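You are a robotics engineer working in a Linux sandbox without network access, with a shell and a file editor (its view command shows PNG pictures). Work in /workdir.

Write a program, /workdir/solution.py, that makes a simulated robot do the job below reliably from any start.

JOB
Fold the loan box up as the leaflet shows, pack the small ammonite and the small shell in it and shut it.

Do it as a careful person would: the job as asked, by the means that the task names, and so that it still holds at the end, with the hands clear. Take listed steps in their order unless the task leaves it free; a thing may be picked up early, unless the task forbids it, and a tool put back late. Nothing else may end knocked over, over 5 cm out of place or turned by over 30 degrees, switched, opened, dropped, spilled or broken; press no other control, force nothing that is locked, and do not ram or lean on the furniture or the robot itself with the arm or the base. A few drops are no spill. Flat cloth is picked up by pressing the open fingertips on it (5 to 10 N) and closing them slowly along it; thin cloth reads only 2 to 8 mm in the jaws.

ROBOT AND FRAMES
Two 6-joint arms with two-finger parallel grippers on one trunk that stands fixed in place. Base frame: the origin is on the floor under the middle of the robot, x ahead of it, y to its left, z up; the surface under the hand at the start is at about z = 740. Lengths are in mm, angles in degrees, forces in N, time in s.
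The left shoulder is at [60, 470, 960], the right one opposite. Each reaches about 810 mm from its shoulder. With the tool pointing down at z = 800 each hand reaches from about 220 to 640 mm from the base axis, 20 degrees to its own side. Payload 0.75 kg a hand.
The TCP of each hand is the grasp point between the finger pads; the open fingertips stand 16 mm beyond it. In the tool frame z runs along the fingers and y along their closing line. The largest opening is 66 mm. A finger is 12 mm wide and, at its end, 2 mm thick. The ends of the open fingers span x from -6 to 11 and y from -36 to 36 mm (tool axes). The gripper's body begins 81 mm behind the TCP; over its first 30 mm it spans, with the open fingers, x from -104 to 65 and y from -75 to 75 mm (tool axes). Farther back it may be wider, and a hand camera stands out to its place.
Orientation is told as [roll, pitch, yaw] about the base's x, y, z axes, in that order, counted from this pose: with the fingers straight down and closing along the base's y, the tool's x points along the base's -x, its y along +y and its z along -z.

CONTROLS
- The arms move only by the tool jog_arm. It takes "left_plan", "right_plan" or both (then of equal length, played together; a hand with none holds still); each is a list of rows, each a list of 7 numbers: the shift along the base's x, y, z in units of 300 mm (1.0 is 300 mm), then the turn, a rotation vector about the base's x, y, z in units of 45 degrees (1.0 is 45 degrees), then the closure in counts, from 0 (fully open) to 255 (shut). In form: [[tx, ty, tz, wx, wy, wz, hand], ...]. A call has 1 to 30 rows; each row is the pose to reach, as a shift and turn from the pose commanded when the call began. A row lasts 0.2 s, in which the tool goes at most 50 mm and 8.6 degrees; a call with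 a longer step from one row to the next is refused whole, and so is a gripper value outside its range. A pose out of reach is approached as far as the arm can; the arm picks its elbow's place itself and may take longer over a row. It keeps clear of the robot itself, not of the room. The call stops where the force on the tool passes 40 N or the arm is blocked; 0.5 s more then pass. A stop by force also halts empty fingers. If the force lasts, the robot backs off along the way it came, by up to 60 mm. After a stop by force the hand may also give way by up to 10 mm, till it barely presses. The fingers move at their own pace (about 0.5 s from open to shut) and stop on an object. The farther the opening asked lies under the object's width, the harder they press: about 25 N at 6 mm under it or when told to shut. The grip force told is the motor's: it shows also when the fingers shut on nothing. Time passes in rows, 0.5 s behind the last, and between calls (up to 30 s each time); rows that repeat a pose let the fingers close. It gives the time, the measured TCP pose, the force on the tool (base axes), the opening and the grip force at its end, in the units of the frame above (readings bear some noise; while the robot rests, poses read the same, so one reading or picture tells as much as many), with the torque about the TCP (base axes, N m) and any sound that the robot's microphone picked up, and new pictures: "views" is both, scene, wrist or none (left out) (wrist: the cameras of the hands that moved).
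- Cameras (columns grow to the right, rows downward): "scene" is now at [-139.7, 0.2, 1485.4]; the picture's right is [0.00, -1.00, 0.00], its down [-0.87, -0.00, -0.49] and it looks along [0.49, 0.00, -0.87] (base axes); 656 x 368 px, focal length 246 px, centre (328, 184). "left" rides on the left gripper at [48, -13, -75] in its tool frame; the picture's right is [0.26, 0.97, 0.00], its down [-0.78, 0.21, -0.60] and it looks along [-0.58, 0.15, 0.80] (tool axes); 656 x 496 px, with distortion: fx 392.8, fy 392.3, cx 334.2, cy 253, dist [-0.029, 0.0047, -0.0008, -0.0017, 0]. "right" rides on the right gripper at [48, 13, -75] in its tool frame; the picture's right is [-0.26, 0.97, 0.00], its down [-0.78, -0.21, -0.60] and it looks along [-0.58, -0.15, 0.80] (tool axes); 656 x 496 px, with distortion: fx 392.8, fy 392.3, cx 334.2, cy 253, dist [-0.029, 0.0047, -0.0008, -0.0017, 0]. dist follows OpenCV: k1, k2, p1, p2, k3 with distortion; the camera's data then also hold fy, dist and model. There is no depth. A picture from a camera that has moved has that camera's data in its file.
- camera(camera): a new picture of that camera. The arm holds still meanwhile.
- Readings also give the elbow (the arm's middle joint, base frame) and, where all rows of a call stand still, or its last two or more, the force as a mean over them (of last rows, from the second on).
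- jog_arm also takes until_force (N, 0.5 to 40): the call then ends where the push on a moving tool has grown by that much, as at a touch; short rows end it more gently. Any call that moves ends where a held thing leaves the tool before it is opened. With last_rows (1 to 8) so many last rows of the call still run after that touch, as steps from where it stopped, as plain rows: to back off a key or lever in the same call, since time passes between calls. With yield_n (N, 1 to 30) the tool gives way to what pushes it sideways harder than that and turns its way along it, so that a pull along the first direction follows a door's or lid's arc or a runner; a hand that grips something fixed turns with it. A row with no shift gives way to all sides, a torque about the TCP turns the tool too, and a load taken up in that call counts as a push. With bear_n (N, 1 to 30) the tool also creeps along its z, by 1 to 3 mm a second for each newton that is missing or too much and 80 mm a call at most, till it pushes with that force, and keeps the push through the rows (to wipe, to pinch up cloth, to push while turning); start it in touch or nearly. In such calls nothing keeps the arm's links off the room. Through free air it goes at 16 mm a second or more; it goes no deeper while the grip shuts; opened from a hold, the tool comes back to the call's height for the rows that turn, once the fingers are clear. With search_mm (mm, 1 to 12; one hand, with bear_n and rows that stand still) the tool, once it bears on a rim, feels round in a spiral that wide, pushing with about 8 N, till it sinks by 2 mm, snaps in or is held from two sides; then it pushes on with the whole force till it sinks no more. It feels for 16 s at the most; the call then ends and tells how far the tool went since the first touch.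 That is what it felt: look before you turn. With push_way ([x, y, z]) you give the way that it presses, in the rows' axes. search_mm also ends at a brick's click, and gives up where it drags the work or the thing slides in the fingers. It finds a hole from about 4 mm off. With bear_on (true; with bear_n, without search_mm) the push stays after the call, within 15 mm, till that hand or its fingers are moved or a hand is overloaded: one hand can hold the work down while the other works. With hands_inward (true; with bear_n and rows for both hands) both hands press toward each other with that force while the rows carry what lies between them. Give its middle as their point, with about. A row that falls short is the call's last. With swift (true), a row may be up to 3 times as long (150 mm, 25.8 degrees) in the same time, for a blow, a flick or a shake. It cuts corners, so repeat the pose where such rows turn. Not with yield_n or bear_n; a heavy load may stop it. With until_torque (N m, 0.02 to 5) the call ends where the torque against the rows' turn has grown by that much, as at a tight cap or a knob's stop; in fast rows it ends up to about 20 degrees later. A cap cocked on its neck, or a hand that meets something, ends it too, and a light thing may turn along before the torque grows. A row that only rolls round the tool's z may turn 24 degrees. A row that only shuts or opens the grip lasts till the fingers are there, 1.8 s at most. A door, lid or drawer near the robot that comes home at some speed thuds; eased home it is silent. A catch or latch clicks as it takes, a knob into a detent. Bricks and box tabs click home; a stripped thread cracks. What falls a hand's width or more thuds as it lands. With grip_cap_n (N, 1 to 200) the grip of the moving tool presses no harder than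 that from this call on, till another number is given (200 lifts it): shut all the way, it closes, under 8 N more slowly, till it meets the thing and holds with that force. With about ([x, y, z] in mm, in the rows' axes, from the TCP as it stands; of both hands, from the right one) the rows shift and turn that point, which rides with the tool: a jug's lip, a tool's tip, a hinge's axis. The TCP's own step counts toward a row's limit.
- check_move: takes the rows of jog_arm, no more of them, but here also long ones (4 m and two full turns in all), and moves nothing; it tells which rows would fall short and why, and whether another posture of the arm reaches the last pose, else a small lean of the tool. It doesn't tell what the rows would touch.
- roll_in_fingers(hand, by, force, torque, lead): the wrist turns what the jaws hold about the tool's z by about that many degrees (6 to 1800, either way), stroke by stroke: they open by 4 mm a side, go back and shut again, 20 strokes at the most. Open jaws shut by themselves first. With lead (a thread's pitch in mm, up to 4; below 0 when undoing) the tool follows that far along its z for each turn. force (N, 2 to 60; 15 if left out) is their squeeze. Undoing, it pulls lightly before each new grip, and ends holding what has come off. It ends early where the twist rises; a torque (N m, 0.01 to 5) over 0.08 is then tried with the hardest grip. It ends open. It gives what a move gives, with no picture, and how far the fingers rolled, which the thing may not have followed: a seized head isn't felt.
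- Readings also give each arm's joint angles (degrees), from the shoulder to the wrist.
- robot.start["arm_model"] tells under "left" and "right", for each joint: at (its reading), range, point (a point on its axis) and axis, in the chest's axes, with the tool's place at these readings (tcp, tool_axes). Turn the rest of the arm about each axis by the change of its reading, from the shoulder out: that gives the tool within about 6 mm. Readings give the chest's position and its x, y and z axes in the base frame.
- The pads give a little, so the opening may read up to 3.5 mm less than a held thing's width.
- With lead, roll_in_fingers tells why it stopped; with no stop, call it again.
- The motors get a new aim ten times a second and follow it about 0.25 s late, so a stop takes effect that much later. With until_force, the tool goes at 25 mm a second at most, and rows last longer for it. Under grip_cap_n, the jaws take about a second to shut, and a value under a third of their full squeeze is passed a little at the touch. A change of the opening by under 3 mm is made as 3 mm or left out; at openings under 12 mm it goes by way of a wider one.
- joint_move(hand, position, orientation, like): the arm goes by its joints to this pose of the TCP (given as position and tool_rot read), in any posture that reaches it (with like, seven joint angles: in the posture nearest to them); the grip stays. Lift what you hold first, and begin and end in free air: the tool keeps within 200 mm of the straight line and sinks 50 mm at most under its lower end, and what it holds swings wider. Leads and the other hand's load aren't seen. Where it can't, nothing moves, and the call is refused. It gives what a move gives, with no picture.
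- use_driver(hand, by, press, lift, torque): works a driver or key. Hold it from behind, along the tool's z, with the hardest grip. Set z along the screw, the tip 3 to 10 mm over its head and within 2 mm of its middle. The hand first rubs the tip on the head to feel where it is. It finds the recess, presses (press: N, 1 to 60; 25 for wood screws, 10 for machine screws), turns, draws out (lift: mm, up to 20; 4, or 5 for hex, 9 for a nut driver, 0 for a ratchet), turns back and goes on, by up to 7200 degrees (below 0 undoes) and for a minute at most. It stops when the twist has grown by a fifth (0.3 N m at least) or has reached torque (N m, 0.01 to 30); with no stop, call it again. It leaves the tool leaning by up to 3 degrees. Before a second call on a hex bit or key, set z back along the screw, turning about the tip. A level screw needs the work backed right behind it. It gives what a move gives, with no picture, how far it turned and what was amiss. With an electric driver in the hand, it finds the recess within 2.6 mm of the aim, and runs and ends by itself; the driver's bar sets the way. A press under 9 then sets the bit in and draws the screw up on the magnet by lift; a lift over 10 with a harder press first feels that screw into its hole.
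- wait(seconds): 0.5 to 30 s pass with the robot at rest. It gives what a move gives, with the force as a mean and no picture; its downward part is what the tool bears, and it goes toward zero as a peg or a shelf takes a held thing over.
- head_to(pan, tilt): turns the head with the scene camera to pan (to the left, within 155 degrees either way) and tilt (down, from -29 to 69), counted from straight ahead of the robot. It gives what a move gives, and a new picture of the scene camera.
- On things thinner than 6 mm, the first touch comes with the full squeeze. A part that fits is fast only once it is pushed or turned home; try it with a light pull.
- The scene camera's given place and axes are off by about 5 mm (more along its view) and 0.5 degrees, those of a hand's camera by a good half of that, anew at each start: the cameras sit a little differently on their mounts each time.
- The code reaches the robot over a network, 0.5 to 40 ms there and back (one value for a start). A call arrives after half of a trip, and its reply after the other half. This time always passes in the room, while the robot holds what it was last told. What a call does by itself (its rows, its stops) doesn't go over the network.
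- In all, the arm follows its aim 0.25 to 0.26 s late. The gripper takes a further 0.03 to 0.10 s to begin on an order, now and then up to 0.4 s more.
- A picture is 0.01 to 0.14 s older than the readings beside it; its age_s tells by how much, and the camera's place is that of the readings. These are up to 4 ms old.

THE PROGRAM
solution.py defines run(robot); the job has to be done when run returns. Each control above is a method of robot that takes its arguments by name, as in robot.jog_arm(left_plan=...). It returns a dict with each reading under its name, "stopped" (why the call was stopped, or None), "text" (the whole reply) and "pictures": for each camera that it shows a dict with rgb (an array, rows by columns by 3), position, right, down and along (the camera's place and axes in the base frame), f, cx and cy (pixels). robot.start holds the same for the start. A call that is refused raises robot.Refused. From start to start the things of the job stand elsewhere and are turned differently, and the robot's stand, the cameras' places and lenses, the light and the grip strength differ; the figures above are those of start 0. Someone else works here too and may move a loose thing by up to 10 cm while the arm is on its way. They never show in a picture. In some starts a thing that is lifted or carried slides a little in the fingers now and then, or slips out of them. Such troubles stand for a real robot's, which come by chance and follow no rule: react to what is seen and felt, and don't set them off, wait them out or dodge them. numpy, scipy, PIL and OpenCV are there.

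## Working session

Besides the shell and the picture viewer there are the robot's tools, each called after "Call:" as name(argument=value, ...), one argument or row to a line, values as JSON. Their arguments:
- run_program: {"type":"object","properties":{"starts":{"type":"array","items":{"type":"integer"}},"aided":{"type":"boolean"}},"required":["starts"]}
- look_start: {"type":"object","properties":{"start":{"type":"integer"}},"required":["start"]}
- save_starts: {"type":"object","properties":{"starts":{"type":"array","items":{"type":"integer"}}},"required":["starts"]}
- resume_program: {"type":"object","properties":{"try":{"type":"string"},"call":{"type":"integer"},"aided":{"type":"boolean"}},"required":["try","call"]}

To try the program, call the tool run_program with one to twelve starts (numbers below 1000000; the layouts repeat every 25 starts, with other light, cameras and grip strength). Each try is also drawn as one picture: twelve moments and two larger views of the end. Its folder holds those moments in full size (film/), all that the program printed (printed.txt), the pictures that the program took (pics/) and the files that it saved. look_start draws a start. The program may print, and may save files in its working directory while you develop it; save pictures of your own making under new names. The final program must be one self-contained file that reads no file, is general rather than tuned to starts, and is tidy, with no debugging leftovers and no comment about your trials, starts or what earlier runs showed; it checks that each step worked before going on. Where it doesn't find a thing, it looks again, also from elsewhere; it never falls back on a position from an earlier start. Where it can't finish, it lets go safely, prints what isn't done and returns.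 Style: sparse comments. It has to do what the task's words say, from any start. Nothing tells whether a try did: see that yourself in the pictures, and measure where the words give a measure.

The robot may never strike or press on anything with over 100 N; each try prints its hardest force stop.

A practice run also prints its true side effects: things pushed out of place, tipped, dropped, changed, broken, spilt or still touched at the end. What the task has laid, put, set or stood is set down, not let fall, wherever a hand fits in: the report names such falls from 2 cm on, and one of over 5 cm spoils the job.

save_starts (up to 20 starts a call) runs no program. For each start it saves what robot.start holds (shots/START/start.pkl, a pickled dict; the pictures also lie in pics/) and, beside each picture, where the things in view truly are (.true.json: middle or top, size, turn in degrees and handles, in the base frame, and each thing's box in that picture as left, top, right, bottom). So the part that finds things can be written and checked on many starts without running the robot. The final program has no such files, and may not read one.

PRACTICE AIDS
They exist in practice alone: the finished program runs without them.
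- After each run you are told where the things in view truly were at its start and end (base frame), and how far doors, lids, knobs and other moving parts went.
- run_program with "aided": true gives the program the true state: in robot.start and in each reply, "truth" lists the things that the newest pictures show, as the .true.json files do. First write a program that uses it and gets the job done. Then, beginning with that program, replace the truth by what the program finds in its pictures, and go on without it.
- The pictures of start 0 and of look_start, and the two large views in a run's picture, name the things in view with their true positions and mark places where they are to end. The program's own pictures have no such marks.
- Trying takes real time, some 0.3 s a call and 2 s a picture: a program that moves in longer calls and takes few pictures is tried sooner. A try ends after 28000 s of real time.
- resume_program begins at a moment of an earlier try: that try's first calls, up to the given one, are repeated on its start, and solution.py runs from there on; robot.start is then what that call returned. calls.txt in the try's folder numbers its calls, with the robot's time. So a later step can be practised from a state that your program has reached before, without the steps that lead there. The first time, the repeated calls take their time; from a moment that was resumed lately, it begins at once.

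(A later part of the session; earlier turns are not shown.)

```bash
cd /workdir && ls -la . src dev && wc -l src/* dev/*.py && cat src/a_kin.py src/b_box.py
```

```text
.:
total 5840
drwxr-xr-x  9 agent agent    4096 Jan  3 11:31 .
drwxr-xr-x 22 root  root     4096 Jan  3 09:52 ..
drwxr-xr-x  2 agent agent    4096 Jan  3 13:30 __pycache__
drwxr-xr-x  2 agent agent    4096 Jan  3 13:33 dev
-rw-r--r--  1 agent agent 2361811 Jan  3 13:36 m.png
-rw-r--r--  1 agent agent 1967915 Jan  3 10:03 m2.png
-rw-r--r--  1 agent agent 1563445 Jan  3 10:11 mosaic.png
drwxr-xr-x  2 agent agent    4096 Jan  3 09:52 pics
drwxr-xr-x 47 agent agent    4096 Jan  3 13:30 runs
drwxr-xr-x 27 agent agent    4096 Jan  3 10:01 shots
-rw-r--r--  1 agent agent   44949 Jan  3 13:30 solution.py
drwxr-xr-x  2 agent agent    4096 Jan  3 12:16 src
drwxr-xr-x  3 agent agent    4096 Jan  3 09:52 start0

dev:
total 248
drwxr-xr-x 2 agent agent  4096 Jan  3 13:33 .
drwxr-xr-x 9 agent agent  4096 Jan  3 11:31 ..
-rw-r--r-- 1 agent agent  4275 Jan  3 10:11 ba.py
-rw-r--r-- 1 agent agent 39492 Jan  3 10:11 bacams.pkl
-rw-r--r-- 1 agent agent  1305 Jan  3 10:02 base.py
-rw-r--r-- 1 agent agent 37724 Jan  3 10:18 cal1.pkl
-rw-r--r-- 1 agent agent 37724 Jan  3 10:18 cal8.pkl
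-rw-r--r-- 1 agent agent  2404 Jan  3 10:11 calib.py
-rw-r--r-- 1 agent agent   389 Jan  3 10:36 cat.py
-rw-r--r-- 1 agent agent  1906 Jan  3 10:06 collect.py
-rw-r--r-- 1 agent agent  2662 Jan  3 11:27 dbg.py
-rw-r--r-- 1 agent agent  2815 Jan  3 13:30 exp.py
-rw-r--r-- 1 agent agent  1387 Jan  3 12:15 exp_click.py
-rw-r--r-- 1 agent agent  2348 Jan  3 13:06 exp_lid0.py
-rw-r--r-- 1 agent agent  1478 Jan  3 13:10 exp_lid1.py
-rw-r--r-- 1 agent agent  2974 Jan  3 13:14 exp_lid2.py
-rw-r--r-- 1 agent agent  3864 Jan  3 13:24 exp_lid3.py
-rw-r--r-- 1 agent agent  2278 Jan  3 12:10 exp_roll.py
-rw-r--r-- 1 agent agent  2815 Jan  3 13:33 exp_tuck.py
-rw-r--r-- 1 agent agent  1362 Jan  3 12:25 exp_wings.py
-rw-r--r-- 1 agent agent  1671 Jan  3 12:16 fake.py
-rw-r--r-- 1 agent agent  1490 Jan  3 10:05 geo.py
-rw-r--r-- 1 agent agent  1438 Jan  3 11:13 hull.py
-rw-r--r-- 1 agent agent  1401 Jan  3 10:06 kin.py
-rw-r--r-- 1 agent agent   227 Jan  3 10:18 lib.py
-rwxr-xr-x 1 agent agent   126 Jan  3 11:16 mk.sh
-rw-r--r-- 1 agent agent  3746 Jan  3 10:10 mosaic.py
-rw-r--r-- 1 agent agent  8979 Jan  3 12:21 ops.py
-rw-r--r-- 1 agent agent  1367 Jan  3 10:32 stiff.py
-rw-r--r-- 1 agent agent   650 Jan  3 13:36 t.py
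-rw-r--r-- 1 agent agent  1045 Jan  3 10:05 top.py
-rw-r--r-- 1 agent agent   728 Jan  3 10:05 truepose.npy

src:
total 48
drwxr-xr-x 2 agent agent  4096 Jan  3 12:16 .
drwxr-xr-x 9 agent agent  4096 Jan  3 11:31 ..
-rw-r--r-- 1 agent agent  3409 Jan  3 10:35 a_kin.py
-rw-r--r-- 1 agent agent  4752 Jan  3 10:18 b_box.py
-rw-r--r-- 1 agent agent 12388 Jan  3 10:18 c_vision.py
-rw-r--r-- 1 agent agent  8096 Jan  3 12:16 d_rig.py
-rw-r--r-- 1 agent agent  1848 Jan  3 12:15 e_space.py
  107 src/a_kin.py
   92 src/b_box.py
  242 src/c_vision.py
  161 src/d_rig.py
   48 src/e_space.py
   54 dev/ba.py
   26 dev/base.py
   33 dev/calib.py
    6 dev/cat.py
   32 dev/collect.py
   39 dev/dbg.py
   35 dev/exp.py
   20 dev/exp_click.py
   30 dev/exp_lid0.py
   20 dev/exp_lid1.py
   40 dev/exp_lid2.py
   51 dev/exp_lid3.py
   29 dev/exp_roll.py
   35 dev/exp_tuck.py
   18 dev/exp_wings.py
   29 dev/fake.py
   31 dev/geo.py
   18 dev/hull.py
   27 dev/kin.py
    4 dev/lib.py
   60 dev/mosaic.py
  122 dev/ops.py
   26 dev/stiff.py
   12 dev/t.py
   18 dev/top.py
 1465 total
"""Folds the loan box, packs the two fossils and shuts it. Lengths in mm, forces in N."""
import cv2
import numpy as np
from scipy.ndimage import map_coordinates
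from scipy.spatial.transform import Rotation

TABLE = 740.0
HANDS = ("left", "right")
X, Y, Z = np.eye(3)
rad, deg = np.radians, np.degrees


class Trouble(Exception):
    """A step cannot be finished."""


def vec(*v):
    return np.array(v, float)


def unit(v):
    return v / np.linalg.norm(v, axis=-1, keepdims=True)


def rot(w):
    return cv2.Rodrigues(np.asarray(w, float))[0]


def rotvec(R):
    return Rotation.from_matrix(R).as_rotvec()


def angle_between(A, B):
    return np.arccos(np.clip(((A * B).sum() - 1) / 2, -1, 1))


def wrap(a):
    return (a + np.pi) % (2 * np.pi) - np.pi


# ---------------------------------------------------------------- kinematics

SIDE = {"left": -1, "right": 1}
UPPER_ARM, ELBOW_BEND, FOREARM, HAND = 305.94, np.arctan2(60, 300), 300.0, 199.7
WRIST_TO_TOOL = np.array([[0, 0, 1.0], [0, 1, 0], [-1, 0, 0]])
DOWN = np.diag([-1.0, 1, -1])


def shoulder(hand):
    return vec(60, -470 * SIDE[hand], 960)


def chain(hand, q):
    """TCP, tool axes, and a point on and the direction of each joint's axis."""
    s, top = SIDE[hand], shoulder(hand)
    waist = rot(Z * s * q[0])
    elbow = top + waist @ rot(Y * (q[1] + ELBOW_BEND)) @ Z * UPPER_ARM
    fore = waist @ rot(Y * (q[1] + q[2] - np.pi / 2))
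    wrist = elbow + fore[:, 0] * FOREARM
    rolled = fore @ rot(X * s * q[3])
    pitched = rolled @ rot(Y * q[4])
    R = pitched @ rot(X * s * q[5]) @ WRIST_TO_TOOL
    points = np.array([top, top, elbow, wrist, wrist, wrist])
    axes = np.array([s * Z, waist[:, 1], waist[:, 1], s * fore[:, 0], rolled[:, 1], s * pitched[:, 0]])
    return wrist + R[:, 2] * HAND, R, points, axes


def forward(hand, q):
    return chain(hand, q)[:2]


def inverse(hand, p, R):
    """Joint angles for a pose; beyond reach, those of the stretched arm."""
    s = SIDE[hand]
    d = p - R[:, 2] * HAND - shoulder(hand)
    azimuth, span = np.arctan2(d[1], d[0]), min(np.linalg.norm(d), UPPER_ARM + FOREARM - 0.1)
    lift = np.arccos((UPPER_ARM ** 2 + span ** 2 - FOREARM ** 2) / (2 * UPPER_ARM * span))
    bend = np.arccos((UPPER_ARM ** 2 + FOREARM ** 2 - span ** 2) / (2 * UPPER_ARM * FOREARM))
    q1 = np.arctan2(np.hypot(d[0], d[1]), d[2]) - lift - ELBOW_BEND
    q2 = np.pi - bend + ELBOW_BEND
    M = (rot(Z * azimuth) @ rot(Y * (q1 + q2 - np.pi / 2))).T @ R @ WRIST_TO_TOOL.T
    return vec(s * azimuth, q1, q2, s * np.arctan2(M[1, 0], -M[2, 0]),
               np.arccos(np.clip(M[0, 0], -1, 1)), s * np.arctan2(M[0, 1], M[0, 2]))


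def jacobian(hand, q):
    p, _, points, axes = chain(hand, q)
    return np.vstack([np.cross(axes, p - points).T, axes.T])


def weight_torques(hand, q):
    _, R, points, axes = chain(hand, q)
    links = ((0.8, points[1:3].mean(0), 2), (0.75, points[2:4].mean(0), 3), (0.9, points[3] + R @ vec(-15, 0, 90), 6))
    return sum((axes * np.cross(at - points, -9.81e-3 * kg * Z)).sum(1) * (np.arange(6) < n) for kg, at, n in links)


def read_pose(reply, hand):
    R = Rotation.from_euler("xyz", reply[hand + "_tool_rot"], degrees=True).as_matrix() @ DOWN
    return vec(*reply[hand + "_position"]), R


def tool_axes(pointing, closing):
    z = unit(vec(*pointing))
    y = unit(vec(*closing) - z * (z @ closing))
    return np.column_stack([np.cross(y, z), y, z])


# ---------------------------------------------------------------- the box
# Box frame: origin in the middle of the floor panel, x to its right side, y to its lid.

CARD = 3.0
HALF_X, HALF_Y, WALL = 81.5, 69.1, 49.2
FRONT_TOP, INNER_TOP, INNER_END = -118.2, -124.9, -172.3
LID_ROOT, LID_END, FLAP_END = 118.1, 246.1, 287.9
EAR_ROOT, WING_ROOT, WING_END = 65.7, 77.1, 118.4


class Panel:
    """A convex piece of the blank. Its outline starts and ends on its hinge; `cut` marks the free edges."""

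    def __init__(self, parent, pivot, outward, outline, cut, marks=()):
        self.parent = parent
        self.pivot = vec(*pivot, 0)
        self.outward = vec(*outward, 0)
        self.axis = np.cross(self.outward, Z)
        self.outline = np.array([(*p, 0) for p in outline], float)
        along = np.roll(self.outline, -1, 0) - self.outline
        self.normals = unit(np.cross(along, Z))
        self.normals *= np.sign(((self.outline - self.outline.mean(0)) * self.normals).sum(1))[:, None]
        edges = [(self.outline[i], self.outline[i] + along[i], self.normals[i]) for i in cut]
        edges += [(vec(*a, 0), vec(*b, 0), vec(*n, 0)) for a, b, n in marks]
        spots = []
        for a, b, n in edges:
            length = np.linalg.norm(b - a)
            spots += [(a + (b - a) * s / length, n) for s in np.linspace(2, length - 2, max(2, int(length / 3)))]
        self.rim, self.rim_normals = np.array(spots).reshape(-1, 2, 3).transpose(1, 0, 2)


def box_panels():
    def both(half):
        return half + [(-x, y) for x, y in reversed(half)]

    slots = [((s * 27, y), (s * 63, y), (0, n)) for s in (1, -1) for y, n in ((-60.3, -1), (-64.8, 1))]
    tabs = [((s * a, y), (s * b, y), (0, -1)) for s in (1, -1)
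            for a, b, y in ((0, 27, INNER_END), (29.5, 60.5, -175.3), (63, 76, INNER_END))]
    panels = {
        "floor": Panel(None, (0, 0), (0, 0), both([(HALF_X, -HALF_Y), (HALF_X, HALF_Y)]), (), slots),
        "front": Panel("floor", (0, -HALF_Y), (0, -1), both([(83.2, -HALF_Y), (83.2, FRONT_TOP)]), (0, 2)),
        "top": Panel("front", (0, FRONT_TOP), (0, -1), both([(79.2, FRONT_TOP), (78.9, INNER_TOP)]), (0, 2)),
        "inner": Panel("top", (0, INNER_TOP), (0, -1), both([(78.9, INNER_TOP), (76.1, INNER_END)]), (0, 2), tabs),
        "back": Panel("floor", (0, HALF_Y), (0, 1), both([(81.7, HALF_Y), (81.7, LID_ROOT)]), (0, 2)),
        "lid": Panel("back", (0, LID_ROOT), (0, 1), both([(77.9, LID_ROOT), (77.9, LID_END)]), ()),
        "flap": Panel("lid", (0, LID_END), (0, 1), both([(72.8, LID_END), (60.8, FLAP_END)]), (0, 1, 2)),
    }
    wing = [(WING_ROOT, 124.9), (85.4, 126.6), (93.7, 132.2), (102.2, 141.6), (110.6, 154.7),
            (WING_END, 170.3), (WING_END, 224.6), (WING_ROOT, 240.7)]
    for s, name in ((1, "right"), (-1, "left")):
        def mirrored(outline):
            return [(s * x, y) for x, y in outline]

        panels[name + " side"] = Panel("floor", (s * HALF_X, 0), (s, 0), mirrored(
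            [(HALF_X, -66.3), (130.9, -66.3), (130.9, 66.3), (HALF_X, 66.3)]), (1,))
        for t, end, reach in ((-1, "front", 125.9), (1, "back", 122.7)):
            ear = [(85, EAR_ROOT), (85, reach), (119, reach), (129, reach - 20.2), (129, EAR_ROOT)]
            panels[f"{name} {end} ear"] = Panel(name + " side", (s * 106.7, t * EAR_ROOT), (0, t),
                                                mirrored([(x, t * y) for x, y in ear]), range(4))
        panels[name + " wing"] = Panel("lid", (s * WING_ROOT, 182.3), (s, 0), mirrored(wing), range(7))
    return panels


PANELS = box_panels()
HINGES = [name for name in PANELS if name != "floor"]


def panel_frames(angles, origin=np.zeros(3), axes=np.eye(3)):
    """For each panel, (R, t) that takes a point of the flat blank to where it is."""
    frames = {"floor": (axes, origin)}
    for name in HINGES:
        panel = PANELS[name]
        R, t = frames[panel.parent]
        fold = rot(panel.axis * angles.get(name, 0.0))
        frames[name] = (R @ fold, t + R @ (panel.pivot - fold @ panel.pivot))
    return frames


def hidden(points, owner, eye, frames):
    """Which points a panel other than their own hides from the eye."""
    out = np.zeros(len(points), bool)
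    for i, (name, (R, t)) in enumerate(frames.items()):
        panel = PANELS[name]
        e, p = (eye - t) @ R, (points - t) @ R
        for face in (-CARD / 2, CARD / 2):
            crosses = ((e[2] - face) * (p[:, 2] - face) < 0) & (np.abs(p[:, 2]) > CARD / 2 + 0.3) & (owner != i)
            hit = e + (p[crosses] - e) * ((e[2] - face) / (e[2] - p[crosses, 2]))[:, None]
            inside = (((hit[:, None] - panel.outline) * panel.normals).sum(2) < 1.0).all(1)
            out[np.flatnonzero(crosses)[inside]] = True
    return out
```

```bash
cd /workdir && cat src/c_vision.py src/d_rig.py src/e_space.py
```

```text
# ---------------------------------------------------------------- seeing

class View:
    """One picture with the readings that belong to it."""

    def __init__(self, name, reply, readings):
        data = reply["pictures"][name]
        self.name = name
        self.rgb = data["rgb"].astype(np.float32)
        self.given = vec(*data["position"]), np.column_stack([data["right"], data["down"], data["along"]])
        self.focal = vec(data["f"], data.get("fy", data["f"]))
        self.centre = vec(data["cx"], data["cy"])
        self.dist = np.zeros(5) if data.get("dist") is None else vec(*data["dist"])
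        self.q = inverse(name, *read_pose(readings, name)) if name in HANDS else None
        smooth = cv2.GaussianBlur(self.rgb, (0, 0), 1.0)
        self.warmth = (smooth[..., 0] - smooth[..., 2]) / (smooth.sum(2) + 30)
        dark = (smooth.max(2) < 0.33 * np.percentile(smooth.max(2), 90)) & (smooth[..., 0] - smooth[..., 2] < 22)
        size = 9 if name in HANDS else 3
        self.robot = cv2.dilate(cv2.morphologyEx(dark.astype(np.uint8), cv2.MORPH_OPEN, np.ones((size, size))),
                                np.ones((size - 2, size - 2))) > 0

    def pixels(self, local):
        depth = np.maximum(local[..., 2], 1e-3)
        x, y = np.clip(local[..., 0] / depth, -2, 2), np.clip(local[..., 1] / depth, -2, 2)
        k1, k2, p1, p2, k3 = self.dist
        r = x * x + y * y
        g = 1 + r * (k1 + r * (k2 + r * k3))
        bent = np.stack([x * g + 2 * p1 * x * y + p2 * (r + 2 * x * x),
                         y * g + 2 * p2 * x * y + p1 * (r + 2 * y * y)], -1)
        return np.where(local[..., 2:] > 10, bent * self.focal + self.centre, -1e4)

    def project(self, camera, points):
        return self.pixels((points - camera[0]) @ camera[1])

    def sample(self, image, at, outside=np.nan):
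        return map_coordinates(image, [at[..., 1], at[..., 0]], order=1, cval=outside)


class Map:
    """A view laid flat on a level plane: rows run along x, columns along y."""

    def __init__(self, view, camera, low, high, step, height=TABLE):
        self.low, self.step = vec(*low), step
        x, y = np.meshgrid(np.arange(low[0], high[0], step), np.arange(low[1], high[1], step), indexing="ij")
        self.points = np.stack([x, y, np.full_like(x, height)], -1)
        at = view.project(camera, self.points).astype(np.float32)

        def lay(image):
            return cv2.remap(image, at[..., 0], at[..., 1], cv2.INTER_LINEAR)

        self.rgb, self.warmth = lay(view.rgb), lay(view.warmth)
        self.seen = lay((~view.robot).astype(np.float32)) > 0.99

    def cell(self, points):
        return ((np.asarray(points)[..., :2] - self.low) / self.step)[..., ::-1]

    def fill(self, polygons):
        mask = np.zeros(self.seen.shape, np.uint8)
        for polygon in polygons:
            cv2.fillPoly(mask, [np.round(self.cell(polygon) * 16).astype(np.int32)], 1, shift=4)
        return mask > 0

    def card(self):
        """+1 where it is warm like card, -1 where it is grey like the mat, 0 where the robot hides it."""
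        values = self.warmth[self.seen]
        if values.size < 50:
            return np.zeros(self.seen.shape, np.float32)
        scaled = np.clip((values + 0.1) * 640, 0, 255).astype(np.uint8)
        split = cv2.threshold(scaled, 0, 1, cv2.THRESH_OTSU)[0] / 640 - 0.1
        return (np.clip((self.warmth - split) / 0.02, -1, 1) * self.seen).astype(np.float32)


def match_blank(flat, yaws):
    """The flat blank's best (score, x, y, yaw) in a map; a blank in full view scores 1."""
    half = int(320 / flat.step)
    image = cv2.copyMakeBorder(flat.card(), half, half, half, half, cv2.BORDER_CONSTANT)
    best = (-np.inf, 0, 0, 0)
    for yaw in yaws:
        shape = np.zeros((2 * half + 1,) * 2, np.uint8)
        for panel in PANELS.values():
            corners = (panel.outline @ rot(Z * yaw).T)[:, 1::-1] / flat.step + half
            cv2.fillPoly(shape, [np.round(corners * 16).astype(np.int32)], 1, shift=4)
        disc = cv2.getStructuringElement(cv2.MORPH_ELLIPSE, (int(24 / flat.step) * 2 + 1,) * 2)
        ring, core = cv2.dilate(shape, disc) - shape, cv2.erode(shape, disc)
        pattern = shape - 0.8 * core - ring
        _, score, _, at = cv2.minMaxLoc(cv2.matchTemplate(image, pattern.astype(np.float32), cv2.TM_CCORR))
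        best = max(best, (score / np.abs(pattern).sum(), *(flat.low + vec(at[1], at[0]) * flat.step), yaw))
    return best


# The state: errors of each arm (joints, foot, camera mount), of the scene camera, the box's pose, its hinges,
# and a small error of the camera that is new for each picture.
SLOT = {"left": slice(0, 18), "right": slice(18, 36), "scene": slice(36, 42)}
BOX, FOLDS, SHAKE = slice(42, 48), slice(48, 48 + len(HINGES)), slice(48 + len(HINGES), 54 + len(HINGES))
ARM_SPREAD = np.r_[rad([1.2, 0.5, 0.5, 3, 3, 2]), 7, 4, 2, rad([0.3, 0.3, 0.01]), 2, 2, 2.5, rad([0.4, 0.4, 0.8])]
SCENE_SPREAD = np.r_[4, 4, 8, rad([0.5, 0.5, 0.5])]
SHAKE_SPREAD = np.r_[0.25, 0.25, 0.25, rad([0.06, 0.06, 0.06])]


class World:
    """Keeps one estimate of where the arms, the cameras and the box truly are, and refines it with each picture."""

    def __init__(self, start):
        self.x = np.zeros(SHAKE.stop)
        self.x[BOX.start + 2] = TABLE + CARD / 2
        box = np.r_[300, 300, 0.1, rad([0.03, 0.03, 90])]
        self.P = np.diag(np.r_[ARM_SPREAD, ARM_SPREAD, SCENE_SPREAD, box, np.full(len(HINGES), 1e-3), SHAKE_SPREAD] ** 2)
        self.mount = {}
        for hand in HANDS:
            (p, R), (eye, axes) = read_pose(start, hand), View(hand, start, start).given
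            self.mount[hand] = (eye - p) @ R, rot(rotvec(R.T @ axes))

    def tool(self, hand, q, x=None):
        c = (self.x if x is None else x)[SLOT[hand]]
        p, R = forward(hand, q + c[:6])
        lean = rot(c[9:12])
        return shoulder(hand) + c[6:9] + lean @ (p - shoulder(hand)), lean @ R

    def joints(self, hand, p, R):
        c = self.x[SLOT[hand]]
        lean = rot(c[9:12])
        return inverse(hand, shoulder(hand) + (p - shoulder(hand) - c[6:9]) @ lean, lean.T @ R) - c[:6]

    def camera(self, view, x=None):
        x = self.x if x is None else x
        eye, axes = view.given
        if view.name in HANDS:
            p, R = self.tool(view.name, view.q, x)
            eye, axes = p + R @ self.mount[view.name][0], R @ self.mount[view.name][1]
        error = x[SLOT[view.name]][-6:] + x[SHAKE]
        return eye + axes @ error[:3], axes @ rot(error[3:])

    def box(self, x=None):
        b = (self.x if x is None else x)[BOX]
        return b[:3].copy(), rot(vec(b[3], b[4], 0)) @ rot(Z * b[5])

    def angles(self, x=None):
        return dict(zip(HINGES, (self.x if x is None else x)[FOLDS]))

    def angle(self, name):
        return deg(self.angles()[name])

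    def frames(self, x=None):
        return panel_frames(self.angles(x), *self.box(x))

    def assume(self, index, value, spread):
        self.x[index] = value
        self.P[index, :] = self.P[:, index] = 0
        self.P[index, index] = spread ** 2

    def assume_box(self, x, y, yaw, spread=10.0):
        for i, value, s in ((0, x, spread), (1, y, spread), (5, yaw, spread / 150)):
            self.assume(BOX.start + i, value, s)

    def assume_fold(self, name, angle, spread):
        self.assume(FOLDS.start + HINGES.index(name), rad(angle), rad(spread))

    def rim(self, x, eye):
        """The visible points on the cut edges: their panel, place on the flat blank and outward normal there."""
        frames, owner, spots, normals = self.frames(x), [], [], []
        for i, (name, (R, t)) in enumerate(frames.items()):
            panel = PANELS[name]
            owner += [i] * len(panel.rim)
            spots.append(panel.rim + Z * CARD / 2 * np.sign((eye - t) @ R[:, 2]))
            normals.append(panel.rim_normals)
        owner, spots, normals = np.array(owner), np.vstack(spots), np.vstack(normals)
        shown = ~hidden(self.place(x, owner, spots), owner, eye, frames)
        return owner[shown], spots[shown], normals[shown]

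    def place(self, x, owner, spots):
        R, t = map(np.array, zip(*self.frames(x).values()))
        return np.einsum("nij,nj->ni", R[owner], spots) + t[owner]

    def edges(self, view, x, image, reach):
        """Looks across each visible cut edge for the step from card to something darker."""
        camera = self.camera(view, x)
        owner, spots, normals = self.rim(x, camera[0])
        at, along, out = (view.project(camera, self.place(x, owner, spots + d))
                          for d in (0, np.cross(Z, normals) * 0.5, normals * 0.5))
        across = (along - at)[:, ::-1] * (1, -1)
        across /= np.linalg.norm(across, axis=1, keepdims=True) + 1e-9
        across *= np.sign(((out - at) * across).sum(1))[:, None]
        steps = np.arange(-reach - 1, reach + 1.01, 0.5)
        profile = view.sample(image, at[:, None] + across[:, None] * steps[:, None])
        clear = np.isfinite(profile[:, len(steps) // 2 - 2:len(steps) // 2 + 3]).all(1)
        drop = np.nan_to_num(profile[:, :-4] - profile[:, 4:])
        k, n = np.clip(drop.argmax(1), 1, drop.shape[1] - 2), np.arange(len(at))
        a, b, c = drop[n, k - 1], drop[n, k], drop[n, k + 1]
        offset = steps[k + 2] + 0.5 * np.clip(0.5 * (a - c) / np.minimum(a - 2 * b + c, -1e-6), -1, 1)
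        found = b > 12
        return owner[found], spots[found], (at + across * offset[:, None])[found], across[found], clear.sum()

    def solve(self, view, x, owner, spots, at, across, scale):
        """Robust Gauss-Newton steps on the distances of the model's points from the lines seen."""
        def misfit(x):
            return ((view.project(self.camera(view, x), self.place(x, owner, spots)) - at) * across).sum(1)

        prior = np.linalg.inv(self.P)
        loose = [i for i in range(FOLDS.start, FOLDS.stop) if self.P[i, i] > 2e-6]
        step = np.minimum(np.sqrt(np.diag(self.P)) * 1e-2, 1e-4)
        r, J = misfit(x), np.zeros((len(at), len(x)))
        for i in np.r_[SLOT[view.name], BOX, loose, SHAKE].astype(int):
            J[:, i] = (misfit(x + np.eye(len(x))[i] * step[i]) - r) / step[i]
        change = np.zeros(len(x))
        for _ in range(6):
            weight = 1 / (1 + ((r + J @ change) / scale) ** 2) / (2 * scale) ** 2
            information = prior + J.T @ (J * weight[:, None])
            change = -np.linalg.solve(information, J.T @ (weight * r) + prior @ (x - self.x))
        return x + change, information, r + J @ change

    def align(self, view):
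        """A first fit of a view of the flat blank that may be some centimetres off."""
        x, y, _, _, _, yaw = self.x[BOX]
        flat = Map(view, self.camera(view), (x - 340, y - 340), (x + 340, y + 340), 4.0)
        _, x, y, yaw = match_blank(flat, yaw + rad(np.arange(-9, 10, 3)))
        spots = np.array([(a, b, 0) for a in (-100, 0, 100) for b in (-150, 0, 150)], float)
        at = view.project(self.camera(view), vec(x, y, TABLE) + spots @ rot(Z * yaw).T)
        shown = (np.abs(at - view.centre) < view.centre * 1.3).all(1)
        spots, at, x = np.repeat(spots[shown], 2, 0), np.repeat(at[shown], 2, 0), self.x
        for _ in range(2):
            x = self.solve(view, x, np.zeros(len(at), int), spots, at, np.tile(np.eye(2), (len(at) // 2, 1)), 4.0)[0]
        return x

    def update(self, view, rough=False):
        """Takes a picture into the estimate if the box's edges fit it; tells whether they did."""
        x = self.align(view) if rough else self.x
        warm, red = (np.where(view.robot, np.nan, image) for image in (600 * view.warmth, view.rgb[..., 0]))
        size = 1.0 if view.name in HANDS else 0.4
        for image, reach, scale in ((warm, 24, 5), (warm, 12, 2.5), (red, 6, 1), (red, 3, 0.5), (red, 3, 0.4)):
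            *found, expected = self.edges(view, x, image, max(2, round(reach * size)))
            if len(found[0]) < 25:
                return False
            x, information, r = self.solve(view, x, *found, max(scale * size, 0.4))
        self.quality = (np.abs(r) < 1).sum(), expected
        if (np.abs(r) < 1).sum() < max(40, 0.55 * expected):
            return False
        self.x, self.P = x, np.linalg.inv(information)
        for i, spread in zip(range(SHAKE.start, SHAKE.stop), SHAKE_SPREAD):
            self.assume(i, 0, spread)
        return True


# ---------------------------------------------------------------- moving

OPEN = 66.0
TIP_Z, TIP_X = 16.2, (-1.5, 8.5)
STIFFNESS = vec(110, 240, 220, 30, 90, 20)  # N m per radian
JOINT_LOW, JOINT_HIGH = rad([-100, -60, 24, -150, 14, -168]), rad([100, 67, 165, 150, 118, 168])


class Pose:
    """Where a hand is truly to be, with its opening and the force it is to exert."""

    def __init__(self, p, R, gap=OPEN, push=(0, 0, 0)):
        self.p, self.R, self.gap, self.push = vec(*p), R, gap, vec(*push)

    def shifted(self, by=(0, 0, 0), gap=None, push=(0, 0, 0)):
        return Pose(self.p + by, self.R, self.gap if gap is None else gap, push)

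    def toward(self, other, share):
        return Pose(self.p + (other.p - self.p) * share, rot(rotvec(other.R @ self.R.T) * share) @ self.R,
                    self.gap + (other.gap - self.gap) * share, self.push + (other.push - self.push) * share)


class Servo:
    """Learns how far each joint of an arm lags its command by friction and weight, and commands that much more."""

    def __init__(self, hand, reply):
        self.hand = hand
        self.q = inverse(hand, *read_pose(reply, hand))
        self.friction, self.sag, self.trim = rad([0.2, 0.7, 0.48, 0.17, 0.15, 0.35]), rad([0, 0.16, 0.14, 0.7, 0, 0.7]), np.zeros(6)
        self.P = np.diag(np.r_[np.zeros(6), rad([0.08, 0.2, 0.15, 0.08, 0.1, 0.12]), rad([0, 0.04, 0.08, 0.4, 0.3, 0.5]), np.zeros(6)] ** 2)
        self.way = np.zeros(6)
        self.aim = forward(hand, self.q - self.sag * weight_torques(hand, self.q))
        self.P[:6, :6] = np.diag(np.r_[3, 3, 4, rad([0.5, 0.5, 0.5])] ** 2)

    def reset(self, reply):
        self.aim, self.way = read_pose(reply, self.hand), np.zeros(6)
        self.P[:6, :] = self.P[:, :6] = 0
        self.P[:6, :6] = np.diag(np.r_[3, 3, 6, rad([0.7, 0.7, 0.7])] ** 2)

    def commands(self, joints, poses, at):
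        """What to command, row by row, to pass through these joint angles."""
        aims = []
        self.sliding = np.zeros(6)
        for q, pose in zip(joints, poses):
            moves = np.abs(q - at) > rad(0.06)
            self.way = np.where(moves, np.sign(q - at), self.way)
            self.sliding = np.where(moves, np.where(self.sliding * self.way < 0, 0, self.sliding) + q - at, self.sliding)
            at = np.where(moves, q, at)
            load = jacobian(self.hand, q)[:3].T @ pose.push / 1000 / STIFFNESS
            aim = q + self.way * self.friction - self.sag * weight_torques(self.hand, q) + self.trim + load
            aims.append(Pose(*forward(self.hand, aim), pose.gap))
        return aims

    def rows(self, aims):
        (p, R), self.aim = self.aim, (aims[-1].p, aims[-1].R)
        return [[*((a.p - p) / 300).tolist(), *(deg(rotvec(a.R @ R.T)) / 45).tolist(),
                 float(np.clip(255 * (1 - a.gap / OPEN), 0, 255))] for a in aims]

    def learn(self, q):
        """Takes in where a move through free air ended."""
        p, R = self.aim
        weight, moved = weight_torques(self.hand, q), min(1.0, np.linalg.norm(q - self.q))
        self.trim *= 1 - moved
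        fade = np.r_[np.ones(18), np.full(6, 1 - moved)]
        self.P = self.P * fade * fade[:, None] + np.diag(np.r_[np.zeros(18), np.full(6, rad(0.1) ** 2 * (2 * moved + 0.05))])
        commanded = inverse(self.hand, p, R)
        turn = np.eye(6)
        turn[3:, 3:] = R
        use = np.abs(self.sliding) > rad(0.1)
        H = np.hstack([-np.linalg.pinv(jacobian(self.hand, commanded)) @ turn, np.diag(self.way), -np.diag(weight), np.eye(6)])[use]
        miss = (commanded - q - self.way * self.friction + self.sag * weight - self.trim)[use]
        spread = H @ self.P @ H.T
        noise = rad(0.08) ** 2
        noise = noise + np.maximum(0, miss ** 2 / 4 - np.diag(spread) - noise)
        gain = self.P @ H.T @ np.linalg.inv(spread + np.diag(noise))
        change = gain @ miss
        self.P = self.P - gain @ H @ self.P
        self.aim = p + change[:3], R @ rot(change[3:6])
        self.friction = np.maximum(self.friction + change[6:12], rad(0.03))
        self.sag, self.trim = self.sag + change[12:18], self.trim + change[18:]


class Rig:
    """The robot, moved in true coordinates."""

    def __init__(self, robot):
        self.robot, self.reply = robot, robot.start
        self.world = World(robot.start)
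        self.servo = {hand: Servo(hand, robot.start) for hand in HANDS}
        self.goal = {hand: self.pose(hand) for hand in HANDS}

    def pose(self, hand):
        return Pose(*self.world.tool(hand, self.servo[hand].q), self.reply[hand + "_finger_gap"])

    def force(self, hand):
        return vec(*self.reply[hand + "_contact_force"])

    def play(self, paths, free=True, **options):
        """Plays one pose per row; tells whether all rows ran."""
        count, aims, rows = max(map(len, paths.values())), {}, {hand: [] for hand in paths}
        for hand, path in paths.items():
            servo, path = self.servo[hand], path + path[-1:] * (count - len(path))
            last, *joints = [self.world.joints(hand, s.p, s.R) for s in (self.goal[hand], *path)]
            aims[hand] = [Pose(*servo.aim, path[0].gap), *servo.commands(joints, path, servo.q if free else last)]
            self.goal[hand] = path[-1]
        for i in range(count):
            n = 1 + int(max(max(np.linalg.norm(a[i + 1].p - a[i].p) / 49, deg(angle_between(a[i + 1].R, a[i].R)) / 8.4)
                            for a in aims.values()))
            for hand, a in aims.items():
                rows[hand] += [a[i].toward(a[i + 1], (k + 1) / n) for k in range(n)]
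        count = max(map(len, rows.values()))
        for first in range(0, count, 30):
            plans = {hand + "_plan": self.servo[hand].rows(rows[hand][first:first + 30]) for hand in paths}
            self.reply = self.robot.jog_arm(**plans, **options)
            stopped = self.reply["stopped"] or "out of reach" in self.reply["text"]
            for hand, servo in self.servo.items():
                q = inverse(hand, *read_pose(self.reply, hand))
                if hand in paths and stopped:
                    servo.reset(self.reply)
                elif hand in paths and free and first + 30 >= count:
                    servo.learn(q)
                servo.q = q
            if stopped:
                self.goal.update({hand: self.pose(hand).shifted(gap=self.goal[hand].gap) for hand in paths})
                return False
        return True

    def between(self, hand, a, b, step):
        """Rows along a straight line, turning the tool the way the joints can."""
        qa, qb = self.world.joints(hand, a.p, a.R), self.world.joints(hand, b.p, b.R)
        turns = [forward(hand, qa + (qb - qa) * s)[1] for s in np.linspace(0, 1, 5)]
        turn = sum(np.linalg.norm(rotvec(A @ B.T)) for A, B in zip(turns, turns[1:]))
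        n = int(max(1, np.ceil(np.linalg.norm(b.p - a.p) / step), np.ceil(deg(turn) / min(5.5, step / 2)), np.ceil(abs(b.gap - a.gap) / 22)))
        poses = [a.toward(b, (i + 1) / n) for i in range(n)]
        if turn > rad(45):
            for i, pose in enumerate(poses):
                pose.R = self.world.tool(hand, qa + (qb - qa) * (i + 1) / n)[1]
        return poses

    def path(self, hand, poses, step):
        return [s for a, b in zip([self.goal[hand], *poses], poses) for s in self.between(hand, a, b, step)]

    def move(self, hand, *poses, step=30.0, free=True, **options):
        return self.play({hand: self.path(hand, poses, step)}, free, **options)

    def settle(self, hand, within=0.8, tries=4):
        for _ in range(tries):
            if np.linalg.norm(self.pose(hand).p - self.goal[hand].p) < within:
                break
            self.play({hand: [self.goal[hand]]})

    def view(self, name):
        return View(name, self.robot.camera(camera=name), self.reply)


def tip(R, gap=0.0, finger=0):
    """From the TCP to the lowest corner of a fingertip (finger: its sign along the tool's y)."""
    share = np.clip(0.5 - 3 * R[2, 0], 0, 1)
    return R @ vec(TIP_X[0] + (TIP_X[1] - TIP_X[0]) * share, finger * gap / 2, TIP_Z)


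# ---------------------------------------------------------------- keeping clear

class Blocks:
    """Boxes, given by opposite corners in one frame."""

    def __init__(self, corners, origin=np.zeros(3), axes=np.eye(3)):
        corners = np.array(corners, float).reshape(-1, 2, 3)
        self.middle, self.half = corners.mean(1), np.abs(corners[:, 1] - corners[:, 0]) / 2
        self.origin, self.axes = origin, axes

    def distance(self, points):
        beyond = np.abs(((points - self.origin) @ self.axes)[:, None] - self.middle) - self.half
        return (np.linalg.norm(np.maximum(beyond, 0), axis=2) + np.minimum(beyond.max(2), 0)).min()


BODY = [((-36, -78, -102), (28, 78, -71)), ((-112, -25, -135), (0, 25, -96)),
        ((28, -26, -100), (65, 26, -67)), ((-27, -27, -215), (27, 27, -100))]
FINGER = [((-3, 0, 2), (10, 6, 16)), ((-9, 0, -15), (14, 13, 2)), ((-18, 0, -32), (20, 20, -15)),
          ((-27, 0, -71), (27, 27, -32))]


def edge_points(corners, spacing=16):
    points = []
    for low, high in corners:
        lines = [np.linspace(a, b, int((b - a) / spacing) + 2) for a, b in zip(low, high)]
        grid = np.stack(np.meshgrid(*lines), -1).reshape(-1, 3)
        points.append(grid[((grid == low) | (grid == high)).sum(1) >= 2])
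    return np.vstack(points)


BODY_POINTS, FINGER_POINTS = edge_points(BODY), edge_points(FINGER)


def hand_points(pose):
    finger = FINGER_POINTS + Y * pose.gap / 2
    return pose.p + np.vstack([BODY_POINTS, finger, finger * (1, -1, 1)]) @ pose.R.T


def hand_blocks(pose):
    finger = np.array(FINGER) + Y * pose.gap / 2
    return Blocks([*BODY, *finger, *finger * (1, -1, 1)], pose.p, pose.R)


def hands_apart(a, b):
    return min(hand_blocks(a).distance(hand_points(b)), hand_blocks(b).distance(hand_points(a)))


PLATFORM = Blocks([((-300, -560, 0), (190, 560, 833))])
```

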